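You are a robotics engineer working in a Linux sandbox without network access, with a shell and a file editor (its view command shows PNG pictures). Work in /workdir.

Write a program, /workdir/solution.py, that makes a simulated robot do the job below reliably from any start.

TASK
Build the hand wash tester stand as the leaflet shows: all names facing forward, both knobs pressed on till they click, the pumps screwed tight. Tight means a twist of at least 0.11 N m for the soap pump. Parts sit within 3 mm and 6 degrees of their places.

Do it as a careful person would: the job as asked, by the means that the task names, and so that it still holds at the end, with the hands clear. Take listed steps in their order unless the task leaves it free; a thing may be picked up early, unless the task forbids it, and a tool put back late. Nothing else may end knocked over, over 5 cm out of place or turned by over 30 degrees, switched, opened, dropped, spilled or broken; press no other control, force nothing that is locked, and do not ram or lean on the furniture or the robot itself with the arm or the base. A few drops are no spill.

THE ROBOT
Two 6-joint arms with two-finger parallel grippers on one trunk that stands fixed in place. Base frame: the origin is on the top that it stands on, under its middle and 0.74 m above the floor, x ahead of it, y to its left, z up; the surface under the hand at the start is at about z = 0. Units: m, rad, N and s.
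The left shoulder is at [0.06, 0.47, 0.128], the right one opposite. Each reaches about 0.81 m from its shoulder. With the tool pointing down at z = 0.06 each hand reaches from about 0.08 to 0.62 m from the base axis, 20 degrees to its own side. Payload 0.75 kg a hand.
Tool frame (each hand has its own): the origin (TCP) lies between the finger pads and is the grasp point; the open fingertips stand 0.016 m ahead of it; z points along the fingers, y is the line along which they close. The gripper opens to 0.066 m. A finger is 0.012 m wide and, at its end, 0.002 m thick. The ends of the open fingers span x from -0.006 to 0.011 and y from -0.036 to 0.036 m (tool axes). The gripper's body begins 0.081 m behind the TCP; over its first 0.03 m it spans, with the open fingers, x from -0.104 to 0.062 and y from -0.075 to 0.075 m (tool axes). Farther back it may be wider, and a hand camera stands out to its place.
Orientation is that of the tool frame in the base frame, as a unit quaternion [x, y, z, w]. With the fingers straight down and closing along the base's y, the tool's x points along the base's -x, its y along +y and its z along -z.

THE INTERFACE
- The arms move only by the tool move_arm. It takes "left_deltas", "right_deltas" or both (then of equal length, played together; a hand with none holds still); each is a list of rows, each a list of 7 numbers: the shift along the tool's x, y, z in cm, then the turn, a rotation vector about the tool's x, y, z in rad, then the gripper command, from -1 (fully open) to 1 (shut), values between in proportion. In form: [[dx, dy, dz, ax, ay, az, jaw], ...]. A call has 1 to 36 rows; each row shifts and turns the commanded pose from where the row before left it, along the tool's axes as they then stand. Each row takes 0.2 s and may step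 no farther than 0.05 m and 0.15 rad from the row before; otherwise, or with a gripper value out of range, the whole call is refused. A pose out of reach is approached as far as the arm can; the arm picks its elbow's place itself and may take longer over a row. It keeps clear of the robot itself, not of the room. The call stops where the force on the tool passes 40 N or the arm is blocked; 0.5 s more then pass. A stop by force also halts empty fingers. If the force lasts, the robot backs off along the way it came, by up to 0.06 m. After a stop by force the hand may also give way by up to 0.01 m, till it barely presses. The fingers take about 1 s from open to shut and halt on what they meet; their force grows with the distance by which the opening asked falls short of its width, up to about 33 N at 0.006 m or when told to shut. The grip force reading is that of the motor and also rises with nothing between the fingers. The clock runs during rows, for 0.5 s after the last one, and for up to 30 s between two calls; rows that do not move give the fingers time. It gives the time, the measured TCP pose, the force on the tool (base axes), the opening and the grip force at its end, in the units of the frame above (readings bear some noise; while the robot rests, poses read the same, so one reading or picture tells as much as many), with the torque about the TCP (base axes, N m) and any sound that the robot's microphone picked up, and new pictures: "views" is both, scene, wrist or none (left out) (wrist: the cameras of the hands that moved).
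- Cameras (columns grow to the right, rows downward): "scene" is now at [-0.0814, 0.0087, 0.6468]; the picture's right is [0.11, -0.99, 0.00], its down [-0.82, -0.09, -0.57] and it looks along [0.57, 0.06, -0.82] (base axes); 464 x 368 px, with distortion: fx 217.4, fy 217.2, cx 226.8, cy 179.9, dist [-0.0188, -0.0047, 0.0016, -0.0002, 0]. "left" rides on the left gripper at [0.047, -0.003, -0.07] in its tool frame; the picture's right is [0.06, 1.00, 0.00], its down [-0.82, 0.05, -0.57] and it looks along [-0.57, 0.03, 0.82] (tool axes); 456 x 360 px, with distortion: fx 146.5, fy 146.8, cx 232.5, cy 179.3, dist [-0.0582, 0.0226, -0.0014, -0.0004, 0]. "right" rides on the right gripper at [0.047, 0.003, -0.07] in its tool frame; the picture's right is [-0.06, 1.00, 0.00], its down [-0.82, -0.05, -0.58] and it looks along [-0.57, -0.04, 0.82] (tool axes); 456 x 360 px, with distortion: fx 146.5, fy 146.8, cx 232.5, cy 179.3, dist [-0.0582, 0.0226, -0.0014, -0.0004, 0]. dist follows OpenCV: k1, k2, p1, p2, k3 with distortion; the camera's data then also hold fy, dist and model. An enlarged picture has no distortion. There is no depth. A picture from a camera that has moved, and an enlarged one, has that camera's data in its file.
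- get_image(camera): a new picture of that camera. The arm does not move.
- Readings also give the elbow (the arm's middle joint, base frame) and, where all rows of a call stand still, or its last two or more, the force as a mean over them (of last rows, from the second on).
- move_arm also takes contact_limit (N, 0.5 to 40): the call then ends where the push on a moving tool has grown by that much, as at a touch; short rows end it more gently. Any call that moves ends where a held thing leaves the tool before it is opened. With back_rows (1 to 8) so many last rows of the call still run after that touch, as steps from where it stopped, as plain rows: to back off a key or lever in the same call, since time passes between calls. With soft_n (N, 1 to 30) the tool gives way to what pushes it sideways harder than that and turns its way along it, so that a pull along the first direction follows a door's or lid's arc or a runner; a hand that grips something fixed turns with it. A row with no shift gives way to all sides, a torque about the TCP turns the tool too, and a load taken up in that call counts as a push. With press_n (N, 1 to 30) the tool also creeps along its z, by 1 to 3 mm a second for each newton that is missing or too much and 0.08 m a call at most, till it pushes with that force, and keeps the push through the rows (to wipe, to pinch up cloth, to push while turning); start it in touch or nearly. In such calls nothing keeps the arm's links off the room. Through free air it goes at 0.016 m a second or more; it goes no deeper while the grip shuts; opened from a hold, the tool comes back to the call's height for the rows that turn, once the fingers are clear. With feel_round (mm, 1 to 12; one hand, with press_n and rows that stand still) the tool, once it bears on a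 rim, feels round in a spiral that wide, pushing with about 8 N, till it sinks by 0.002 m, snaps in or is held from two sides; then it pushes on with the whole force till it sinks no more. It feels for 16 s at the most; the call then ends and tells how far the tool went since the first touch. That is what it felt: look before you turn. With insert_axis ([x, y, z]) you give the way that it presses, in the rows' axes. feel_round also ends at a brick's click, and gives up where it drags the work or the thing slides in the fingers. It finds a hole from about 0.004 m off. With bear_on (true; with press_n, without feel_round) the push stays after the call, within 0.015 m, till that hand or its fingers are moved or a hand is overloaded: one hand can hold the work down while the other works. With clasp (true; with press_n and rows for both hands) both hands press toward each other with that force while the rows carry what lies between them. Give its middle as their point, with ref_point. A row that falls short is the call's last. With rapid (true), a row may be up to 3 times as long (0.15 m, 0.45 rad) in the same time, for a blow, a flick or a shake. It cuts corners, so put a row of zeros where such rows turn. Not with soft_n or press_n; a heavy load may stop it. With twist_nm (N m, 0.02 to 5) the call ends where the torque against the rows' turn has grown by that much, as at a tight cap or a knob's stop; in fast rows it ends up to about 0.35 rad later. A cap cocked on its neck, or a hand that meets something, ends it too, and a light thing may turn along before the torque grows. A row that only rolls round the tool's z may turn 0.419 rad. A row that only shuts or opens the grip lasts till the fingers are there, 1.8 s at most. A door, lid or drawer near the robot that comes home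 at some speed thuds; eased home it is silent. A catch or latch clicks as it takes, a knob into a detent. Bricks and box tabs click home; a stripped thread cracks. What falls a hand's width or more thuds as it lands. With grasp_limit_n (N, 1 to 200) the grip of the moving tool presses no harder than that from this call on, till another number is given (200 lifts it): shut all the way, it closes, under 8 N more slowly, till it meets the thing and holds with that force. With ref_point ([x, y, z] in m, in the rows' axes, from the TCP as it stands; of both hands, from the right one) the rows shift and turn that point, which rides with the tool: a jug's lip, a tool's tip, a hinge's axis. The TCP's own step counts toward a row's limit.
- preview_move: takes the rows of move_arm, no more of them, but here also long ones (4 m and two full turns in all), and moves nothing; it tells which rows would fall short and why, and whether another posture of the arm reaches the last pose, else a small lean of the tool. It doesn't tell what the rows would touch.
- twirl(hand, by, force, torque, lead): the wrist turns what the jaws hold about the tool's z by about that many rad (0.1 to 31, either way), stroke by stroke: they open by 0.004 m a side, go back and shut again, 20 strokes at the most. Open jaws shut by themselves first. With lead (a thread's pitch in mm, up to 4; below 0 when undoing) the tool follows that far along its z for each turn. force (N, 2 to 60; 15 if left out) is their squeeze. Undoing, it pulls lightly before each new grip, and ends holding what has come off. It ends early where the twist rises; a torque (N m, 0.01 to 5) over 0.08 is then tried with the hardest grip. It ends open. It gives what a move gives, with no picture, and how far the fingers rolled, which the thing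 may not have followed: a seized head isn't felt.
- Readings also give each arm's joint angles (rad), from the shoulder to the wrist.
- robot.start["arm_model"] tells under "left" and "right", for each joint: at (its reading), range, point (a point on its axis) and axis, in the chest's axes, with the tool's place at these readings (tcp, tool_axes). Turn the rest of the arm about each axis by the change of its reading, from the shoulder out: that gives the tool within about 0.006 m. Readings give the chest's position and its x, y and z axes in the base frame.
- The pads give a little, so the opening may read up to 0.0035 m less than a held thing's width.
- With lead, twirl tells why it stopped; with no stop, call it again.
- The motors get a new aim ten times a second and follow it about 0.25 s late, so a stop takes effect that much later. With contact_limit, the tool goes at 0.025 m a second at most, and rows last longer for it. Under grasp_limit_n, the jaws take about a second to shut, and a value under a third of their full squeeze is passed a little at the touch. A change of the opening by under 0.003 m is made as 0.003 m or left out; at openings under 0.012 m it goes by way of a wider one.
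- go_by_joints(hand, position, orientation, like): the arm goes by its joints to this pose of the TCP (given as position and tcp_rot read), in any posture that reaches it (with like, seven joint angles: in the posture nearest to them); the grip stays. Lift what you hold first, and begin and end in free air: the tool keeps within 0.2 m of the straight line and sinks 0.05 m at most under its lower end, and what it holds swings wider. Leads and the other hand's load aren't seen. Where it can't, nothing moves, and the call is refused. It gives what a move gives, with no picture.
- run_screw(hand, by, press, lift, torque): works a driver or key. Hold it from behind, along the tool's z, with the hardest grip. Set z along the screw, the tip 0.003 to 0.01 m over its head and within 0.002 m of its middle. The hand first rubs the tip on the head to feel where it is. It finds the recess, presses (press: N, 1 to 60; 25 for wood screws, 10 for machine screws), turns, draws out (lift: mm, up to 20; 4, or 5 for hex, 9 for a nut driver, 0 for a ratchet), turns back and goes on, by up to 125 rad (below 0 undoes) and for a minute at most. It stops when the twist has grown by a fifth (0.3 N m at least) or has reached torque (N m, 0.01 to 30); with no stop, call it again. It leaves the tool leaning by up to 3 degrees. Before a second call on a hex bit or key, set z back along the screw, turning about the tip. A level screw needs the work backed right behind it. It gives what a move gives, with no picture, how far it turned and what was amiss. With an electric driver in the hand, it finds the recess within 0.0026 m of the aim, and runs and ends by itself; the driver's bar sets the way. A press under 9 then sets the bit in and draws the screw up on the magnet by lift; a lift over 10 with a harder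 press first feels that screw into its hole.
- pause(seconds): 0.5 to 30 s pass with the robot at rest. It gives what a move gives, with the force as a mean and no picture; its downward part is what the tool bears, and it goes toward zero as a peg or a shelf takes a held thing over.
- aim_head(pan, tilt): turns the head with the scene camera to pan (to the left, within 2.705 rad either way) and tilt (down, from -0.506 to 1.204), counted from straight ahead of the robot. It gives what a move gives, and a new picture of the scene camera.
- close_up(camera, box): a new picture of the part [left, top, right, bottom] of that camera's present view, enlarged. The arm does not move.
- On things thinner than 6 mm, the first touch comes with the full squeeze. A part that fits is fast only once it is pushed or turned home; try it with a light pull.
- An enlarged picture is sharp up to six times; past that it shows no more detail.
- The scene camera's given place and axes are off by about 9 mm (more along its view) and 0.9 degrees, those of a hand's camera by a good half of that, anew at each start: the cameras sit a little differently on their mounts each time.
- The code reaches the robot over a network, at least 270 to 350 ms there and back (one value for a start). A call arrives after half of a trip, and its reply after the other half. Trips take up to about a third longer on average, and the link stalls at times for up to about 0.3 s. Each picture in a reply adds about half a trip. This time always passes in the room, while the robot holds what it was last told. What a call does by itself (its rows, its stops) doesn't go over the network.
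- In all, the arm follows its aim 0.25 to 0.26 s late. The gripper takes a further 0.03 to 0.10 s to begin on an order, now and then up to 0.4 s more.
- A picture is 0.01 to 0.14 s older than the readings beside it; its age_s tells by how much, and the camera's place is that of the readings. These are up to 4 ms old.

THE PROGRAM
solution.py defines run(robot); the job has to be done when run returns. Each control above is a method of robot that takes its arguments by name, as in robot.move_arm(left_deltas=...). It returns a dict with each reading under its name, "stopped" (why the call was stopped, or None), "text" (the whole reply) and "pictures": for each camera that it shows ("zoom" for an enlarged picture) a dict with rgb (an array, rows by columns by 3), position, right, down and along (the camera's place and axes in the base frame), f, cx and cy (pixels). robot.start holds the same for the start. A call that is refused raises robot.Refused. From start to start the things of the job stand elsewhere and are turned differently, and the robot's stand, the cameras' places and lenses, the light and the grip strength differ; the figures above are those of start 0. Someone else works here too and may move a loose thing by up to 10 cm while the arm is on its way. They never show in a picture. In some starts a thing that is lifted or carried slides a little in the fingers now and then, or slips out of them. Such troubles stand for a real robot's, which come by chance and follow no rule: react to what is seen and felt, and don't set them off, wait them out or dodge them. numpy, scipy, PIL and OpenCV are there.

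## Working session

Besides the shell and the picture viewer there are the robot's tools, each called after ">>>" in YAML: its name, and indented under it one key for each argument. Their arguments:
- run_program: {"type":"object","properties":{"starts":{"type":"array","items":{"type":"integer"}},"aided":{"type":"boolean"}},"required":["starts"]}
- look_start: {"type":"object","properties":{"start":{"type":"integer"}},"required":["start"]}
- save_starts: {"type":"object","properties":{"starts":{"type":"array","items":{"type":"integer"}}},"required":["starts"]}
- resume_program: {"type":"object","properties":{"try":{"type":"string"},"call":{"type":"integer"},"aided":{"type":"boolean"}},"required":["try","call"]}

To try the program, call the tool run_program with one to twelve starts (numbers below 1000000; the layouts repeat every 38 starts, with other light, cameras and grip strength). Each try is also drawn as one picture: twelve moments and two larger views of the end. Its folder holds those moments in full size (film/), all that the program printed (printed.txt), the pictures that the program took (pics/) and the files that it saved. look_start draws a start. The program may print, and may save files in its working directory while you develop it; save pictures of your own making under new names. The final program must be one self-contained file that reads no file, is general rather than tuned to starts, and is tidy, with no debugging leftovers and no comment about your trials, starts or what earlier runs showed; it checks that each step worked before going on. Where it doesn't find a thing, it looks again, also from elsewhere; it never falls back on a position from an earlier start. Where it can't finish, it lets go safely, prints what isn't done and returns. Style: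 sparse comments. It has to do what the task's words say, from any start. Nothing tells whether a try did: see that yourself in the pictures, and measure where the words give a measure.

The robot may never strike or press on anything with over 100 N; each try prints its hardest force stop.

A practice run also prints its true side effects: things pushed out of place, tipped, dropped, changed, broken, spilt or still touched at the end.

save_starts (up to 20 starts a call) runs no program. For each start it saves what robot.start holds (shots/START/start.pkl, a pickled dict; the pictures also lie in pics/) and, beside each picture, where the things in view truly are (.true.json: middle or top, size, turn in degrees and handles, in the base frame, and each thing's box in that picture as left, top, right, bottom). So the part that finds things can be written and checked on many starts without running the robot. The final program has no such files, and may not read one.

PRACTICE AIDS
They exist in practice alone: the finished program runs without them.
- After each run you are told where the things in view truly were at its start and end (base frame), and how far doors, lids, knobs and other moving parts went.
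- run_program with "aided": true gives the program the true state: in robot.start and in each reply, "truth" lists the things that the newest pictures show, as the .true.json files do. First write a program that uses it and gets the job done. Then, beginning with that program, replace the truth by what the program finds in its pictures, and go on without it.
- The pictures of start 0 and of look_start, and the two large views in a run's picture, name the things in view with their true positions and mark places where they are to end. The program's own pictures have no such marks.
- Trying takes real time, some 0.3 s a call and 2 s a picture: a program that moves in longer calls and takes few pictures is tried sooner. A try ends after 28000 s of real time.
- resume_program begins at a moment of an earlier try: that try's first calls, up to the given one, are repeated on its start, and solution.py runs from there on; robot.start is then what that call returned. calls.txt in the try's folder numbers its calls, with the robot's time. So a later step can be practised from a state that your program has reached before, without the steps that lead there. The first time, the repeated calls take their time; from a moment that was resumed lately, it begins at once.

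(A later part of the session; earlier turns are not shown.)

>>> run_program:
  starts: [363,224,356]
  aided: true

```text
start 363: the program ran to its end; ended at 998 s after 404 calls; force stops 0; side effects: none; picture: runs/045_start363/film.png
truly, at the start (base frame, m): tester base middle [0.261, 0.013, 0.048], turned 50.0 degrees; pink tester bottle middle [0.274, 0.221, 0.047], turned 98.0 degrees; pink scent tile middle [0.472, 0.342, 0.015], turned -8.0 degrees; yellow tester bottle middle [0.424, 0.201, 0.047], turned -3.0 degrees; yellow scent tile middle [0.118, 0.201, 0.015], turned 82.0 degrees; green tester bottle middle [0.429, 0.432, 0.047], turned 44.0 degrees; green scent tile middle [0.298, 0.342, 0.015], turned 106.0 degrees; purple tester bottle middle [0.373, 0.293, 0.047], turned -43.0 degrees; purple scent tile middle [0.14, 0.358, 0.015], turned 113.0 degrees; locking bar middle [0.435, -0.005, 0.015], turned -90.0 degrees; soap pump middle [0.255, -0.203, 0.019], turned -147.0 degrees; soap pump middle [0.255, -0.352, 0.019], turned -29.0 degrees; soap pump middle [0.12, -0.187, 0.019], turned 54.0 degrees; soap pump middle [0.52, -0.273, 0.019], turned -58.0 degrees; locking knob middle [0.489, -0.156, 0.009], turned 36.0 degrees; locking knob middle [0.183, -0.257, 0.009], turned 83.0 degrees
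truly, at the end (base frame, m): tester base middle [0.258, 0.016, 0.048], turned 49.0 degrees; pink tester bottle middle [0.187, -0.041, 0.055], turned 49.0 degrees; pink scent tile middle [0.226, -0.074, 0.031], turned 49.0 degrees; yellow tester bottle middle [0.226, 0.004, 0.055], turned 49.0 degrees; yellow scent tile middle [0.265, -0.029, 0.031], turned 49.0 degrees; green tester bottle middle [0.266, 0.049, 0.055], turned 48.0 degrees; green scent tile middle [0.304, 0.016, 0.031], turned 48.0 degrees; purple tester bottle middle [0.305, 0.094, 0.055], turned 48.0 degrees; purple scent tile middle [0.344, 0.061, 0.031], turned 49.0 degrees; locking bar middle [0.435, -0.005, 0.015], turned -90.0 degrees; soap pump middle [0.255, -0.203, 0.019], turned -147.0 degrees; soap pump middle [0.255, -0.352, 0.019], turned -29.0 degrees; soap pump middle [0.12, -0.187, 0.019], turned 54.0 degrees; soap pump middle [0.52, -0.273, 0.019], turned -58.0 degrees; locking knob middle [0.489, -0.156, 0.009], turned 36.0 degrees; locking knob middle [0.183, -0.257, 0.009], turned 83.0 degrees
yellow bottle: the name on the yellow bottle doesn't face forward
purple bottle: the name on the purple bottle doesn't face forward
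yellow bottle: stopped in row 8 (right hand): the held thing left the tool; the commanded pose is now the measured one
Not done: bar, knob, knob, pump, pump, pump, pump, the last check

start 224: the program ran to its end; ended at 947 s after 394 calls; force stops 0; side effects: none; picture: runs/045_start224/film.png
truly, at the start (base frame, m): tester base middle [0.318, 0.04, 0.048], turned -86.0 degrees; pink tester bottle middle [0.589, 0.315, 0.047], turned -124.0 degrees; pink scent tile middle [0.19, -0.008, 0.015], turned -106.0 degrees; yellow tester bottle middle [0.261, 0.279, 0.047], turned -126.0 degrees; yellow scent tile middle [0.136, 0.304, 0.015], turned -144.0 degrees; green tester bottle middle [0.441, 0.31, 0.047], turned -131.0 degrees; green scent tile middle [0.364, 0.338, 0.015], turned 178.0 degrees; purple tester bottle middle [0.18, 0.073, 0.047], turned 27.0 degrees; purple scent tile middle [0.327, 0.396, 0.015], turned -59.0 degrees; locking bar middle [0.449, 0.033, 0.015], turned -85.0 degrees; soap pump middle [0.516, -0.386, 0.019], turned -151.0 degrees; soap pump middle [0.238, -0.271, 0.019], turned -155.0 degrees; soap pump middle [0.484, -0.281, 0.019], turned 121.0 degrees; soap pump middle [0.231, -0.215, 0.019], turned -131.0 degrees; locking knob middle [0.278, -0.172, 0.009], turned 21.0 degrees; locking knob middle [0.203, -0.118, 0.009], turned -94.0 degrees
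truly, at the end (base frame, m): tester base middle [0.319, 0.04, 0.048], turned -86.0 degrees; pink tester bottle middle [0.329, 0.131, 0.055], turned -86.0 degrees; pink scent tile middle [0.277, 0.127, 0.031], turned -86.0 degrees; yellow tester bottle middle [0.333, 0.071, 0.055], turned -86.0 degrees; yellow scent tile middle [0.282, 0.067, 0.031], turned -86.0 degrees; green tester bottle middle [0.337, 0.011, 0.055], turned -86.0 degrees; green scent tile middle [0.286, 0.008, 0.031], turned -86.0 degrees; purple tester bottle middle [0.341, -0.048, 0.055], turned -86.0 degrees; purple scent tile middle [0.29, -0.052, 0.031], turned -86.0 degrees; locking bar middle [0.449, 0.033, 0.015], turned -85.0 degrees; soap pump middle [0.516, -0.386, 0.019], turned -151.0 degrees; soap pump middle [0.238, -0.271, 0.019], turned -155.0 degrees; soap pump middle [0.484, -0.281, 0.019], turned 121.0 degrees; soap pump middle [0.231, -0.215, 0.019], turned -131.0 degrees; locking knob middle [0.278, -0.172, 0.009], turned 21.0 degrees; locking knob middle [0.203, -0.118, 0.009], turned -94.0 degrees
purple bottle: the name on the purple bottle doesn't face forward
yellow bottle: the name on the yellow bottle doesn't face forward
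purple tile: the name on the purple tile doesn't face forward
yellow tile: the name on the yellow tile doesn't face forward
Not done: bar, knob, knob, pump, pump, pump, pump, the last check

start 356: the program ran to its end; ended at 849 s after 351 calls; force stops 0; side effects: none; picture: runs/045_start356/film.png
truly, at the start (base frame, m): tester base middle [0.304, 0.06, 0.048], turned 90.0 degrees; pink tester bottle middle [0.317, 0.269, 0.047], turned 94.0 degrees; pink scent tile middle [0.121, 0.121, 0.015], turned 2.0 degrees; yellow tester bottle middle [0.228, 0.333, 0.047], turned 40.0 degrees; yellow scent tile middle [0.26, 0.251, 0.015], turned 120.0 degrees; green tester bottle middle [0.321, 0.455, 0.047], turned 52.0 degrees; green scent tile middle [0.406, 0.274, 0.015], turned 28.0 degrees; purple tester bottle middle [0.119, 0.029, 0.047], turned -152.0 degrees; purple scent tile middle [0.194, 0.237, 0.015], turned 8.0 degrees; locking bar middle [0.434, 0.04, 0.015], turned -93.0 degrees; soap pump middle [0.213, -0.347, 0.019], turned 97.0 degrees; soap pump middle [0.197, 0.091, 0.019], turned -53.0 degrees; soap pump middle [0.227, -0.151, 0.019], turned -151.0 degrees; locking knob middle [0.173, -0.066, 0.009], turned -61.0 degrees; locking knob middle [0.127, -0.147, 0.009], turned -93.0 degrees; bar rest middle [0.434, 0.04, 0.006], turned -93.0 degrees
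truly, at the end (base frame, m): tester base middle [0.304, 0.06, 0.048], turned 90.0 degrees; pink tester bottle middle [0.288, -0.03, 0.055], turned 90.0 degrees; pink scent tile middle [0.339, -0.03, 0.031], turned 90.0 degrees; yellow tester bottle middle [0.288, 0.03, 0.055], turned -1.0 degrees; yellow scent tile middle [0.339, 0.029, 0.031], turned -91.0 degrees; green tester bottle middle [0.289, 0.09, 0.055], turned 89.0 degrees; green scent tile middle [0.34, 0.089, 0.031], turned 89.0 degrees; purple tester bottle middle [0.289, 0.15, 0.055], turned 89.0 degrees; purple scent tile middle [0.34, 0.149, 0.031], turned 89.0 degrees; locking bar middle [0.434, 0.04, 0.015], turned -93.0 degrees; soap pump middle [0.427, -0.269, 0.019], turned 36.0 degrees; soap pump middle [0.213, -0.347, 0.019], turned 97.0 degrees; soap pump middle [0.197, 0.091, 0.019], turned -53.0 degrees; soap pump middle [0.227, -0.151, 0.019], turned -151.0 degrees; locking knob middle [0.173, -0.066, 0.009], turned -61.0 degrees; locking knob middle [0.127, -0.147, 0.009], turned -93.0 degrees
purple bottle: the name on the purple bottle doesn't face forward
yellow tile: the name on the yellow tile doesn't face forward
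Not done: bar, knob, knob, pump, pump, pump, pump, the last check
```

```bash
cd /workdir && cp bak/final_042.py solution.py; grep -E "SPOILT|name |FAILED|  face|measure (yellow|purple) (tile|bottle)|insert" runs/045_start356/debug.txt | awk '/SPOILT yellow tile/{f=1} f' | cut -c1-110 | head -42; echo; grep -E "name " runs/045_start356/debug.txt runs/045_start363/debug.txt | cut -d: -f2 | cut -c1-90 | grep bottle
```

```text
[230 570s] SPOILT yellow tile
[232 578s]#102 measure yellow tile 0.867 1.0 [-0.21 -0.15  0.46 -0.07  0.01 -0.32]
[232 578s]   face 1 0.278 4.608 0.133
[232 578s]   face 3 0.257 4.597 0.008
[237 588s] insert -0.03 [ 0. -0. -1.]
[252 632s]#111 measure yellow tile 0.917 0.458 [ 0.36 -0.61  0.21  0.03  0.01  0.15]
[252 632s] name yellow tile [  0.45   0.9  -10.   -10.  ]
[254 638s]#112 measure yellow tile 0.868 0.625 [-0.35 -0.53 -0.12  0.01 -0.01  0.07]
[254 638s]   face 1 0.633 4.727 0.228
[254 638s] FAILED yellow tile the name on the yellow tile doesn't face forward
[260 650s]   face 1 0.576 5.067 0.007
[260 650s]   face 3 0.544 5.428 0.008
[262 656s]   face 0 0.269 4.587 0.252
[267 666s] insert 0.03 [ 0. -0. -1.]
[283 702s] name green tile [  1.35   0.   -10.   -10.  ]
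[284 702s] SPOILT purple tile
[286 708s]#126 measure purple tile 1.0 1.0 [-0.79 -0.35  0.05 -0.02 -0.03  0.06]
[286 708s]   face 0 0.282 4.582 0.011
[286 708s]   face 2 0.261 4.57 0.012
[299 734s]#129 measure purple tile 1.0 1.0 [ 0.67 -1.64 -0.14 -0.03 -0.07  0.22]
[299 734s]   face 0 0.273 4.573 0.005
[299 734s]   face 2 0.253 4.484 0.005
[302 739s]#131 measure purple tile 1.0 1.0 [ 0.59  0.57  0.04 -0.01 -0.   -0.13]
[304 746s]#132 measure yellow tile 0.944 0.667 [-0.25 -0.8   0.12  0.45  2.78  0.29]
[304 746s]   face 1 0.317 4.673 0.019
[309 756s] insert -0.03 [ 0. -0. -1.]
[324 788s]#141 measure yellow tile 0.875 0.438 [ 0.01 -0.61 -0.07  0.02 -0.   -0.14]
[324 788s] name yellow tile [  0.45  -0.6  -10.   -10.  ]
[327 796s]#143 measure purple tile 1.0 1.0 [-1.24 -2.56 -1.19 -0.12 -0.03  0.03]
[327 796s]   face 1 0.538 5.658 0.418
[327 796s]   face 3 0.509 5.468 0.01
[330 809s]#144 measure purple tile 1.0 1.0 [1.28 2.4  1.09 0.15 0.05 0.11]
[330 809s]   face 0 0.279 4.689 0.223
[330 809s]   face 2 0.258 4.552 0.008
[335 819s] insert 0.09 [ 0. -0. -1.]
[350 848s]#153 measure purple tile 0.853 0.458 [ 0.16 -0.26  0.04  0.   -0.01 -0.09]
[350 848s] name purple tile [  1.35   0.   -10.   -10.  ]

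[99 300s] name pink bottle [ 0.45  0.   -2.    0.  ]
[124 352s] name yellow bottle [ 0.45  0.   -2.    0.  ]
[149 402s] name green bottle [ 0.45  0.   -2.    0.  ]
[175 460s] name purple bottle [0.45 0.   3.   0.  ]
[177 465s] FAILED purple bottle the name on the purple bottle doesn't face forward
[204 520s] name purple bottle [ 0.45  0.   -2.    0.  ]
[97 287s] name pink bottle [ 0.45  0.   -1.38  0.  ]
[122 338s] name yellow bottle [ 0.45  0.   -1.13  1.28]
[124 344s] FAILED yellow bottle the name on the yellow bottle doesn't face forward
[154 404s] name green bottle [ 0.45  0.   -0.91  0.66]
[181 460s] name purple bottle [ 0.45  0.    1.16 -1.6 ]
[183 467s] FAILED purple bottle the name on the purple bottle doesn't face forward
[261 654s] name yellow bottle [ 0.45  0.   -1.16  0.3 ]
[284 704s] name purple bottle [ 0.45  0.   -0.74 -1.64]
```

```bash
cd /workdir && wc -l src/*.py && grep -n "def check_name" -A60 src/80_handling.py
```

```text
   101 src/00_head.py
   212 src/10_shapes.py
   267 src/20_vision.py
   237 src/30_arm.py
   151 src/35_things.py
   147 src/40_room.py
   111 src/50_calibration.py
   447 src/60_search.py
   155 src/70_plan.py
   283 src/80_handling.py
   173 src/85_screwing.py
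   102 src/90_job.py
  2386 total
239:def check_name(room, thing):
240-    """Reads once more, on the stand, which way a name faces."""
241-    thing.evidence = np.where(thing.kind.faces[:, 2, 2] > 0, 0.3 * thing.evidence, -10)
242-    measure(room, thing, room.head.shoot(thing.corners, 4), 1)
243-    note("name", thing.name, thing.evidence)
244-    if thing.evidence.argmax():  # it takes a close look to be sure of that
245-        thing.evidence = np.minimum(thing.evidence, thing.evidence[0] + 0.9)
246-        read_faces(room, thing)
247-    room.put_base(room.base.pose)
248-    if thing.evidence.max() > thing.evidence[0] + 1:
249-        thing.placed, thing.crooked = False, True
250-        raise Failed(f"the name on the {thing.name} doesn't face forward")
251-    thing.done = True
252-
253-
254-def from_above(room, arm, thing, height, angles, opening):
255-    """Upright poses of the pads' middle over a thing on the stand, and their joint angles; only the free ones."""
256-    tools = shift(thing.pose[:3, 3] + height * Z) @ spin(Z, angles) @ spin(Y, np.pi) @ shift(-PADS)
257-    q = arm.solve(tools)
258-    free = (arm.leeway(q - arm.zero) > 0.02) & (clearance(arm.balls(q, opening), room.obstacles(thing)) > 0)
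259-    return tools[free], q[free]
260-
261-
262-def nearest_arm(room, thing, height, opening):
263-    for arm in sorted(room.arms, key=lambda arm: norm(arm.shoulder - thing.middle)):
264-        if len(from_above(room, arm, thing, height, circle(12), opening)[0]):
265-            return arm
266-    raise Failed(f"no hand reaches over the {thing.name}")
267-
268-
269-def press_home(room, knob):
270-    """Pushes a knob that hasn't clicked with the fingertips."""
271-    arm, clicks = nearest_arm(room, knob, 0.034, 0.006), room.link.clicks
272-    tools, q = from_above(room, arm, knob, 0.034, circle(12), 0.006)
273-    tool, before, arm.jaw = tools[np.argmin(np.abs(q[:, 5]))], knob.middle, 0.006
274-    visit(room, arm, shift(0.05 * Z) @ tool)
275-    look_at_stand(room, arm)
276-    reach_in(arm, shift(knob.middle - before) @ tool, 0.006, 0.04)
277-    knob.done = push_till_click(arm, clicks)
278-    arm.glide(shift(0.05 * Z) @ tool)
279-    if not knob.done:
280-        knob.placed, knob.crooked = not knob.failures % 2, True
281-        raise Failed("the knob didn't click")
282-
283-
```

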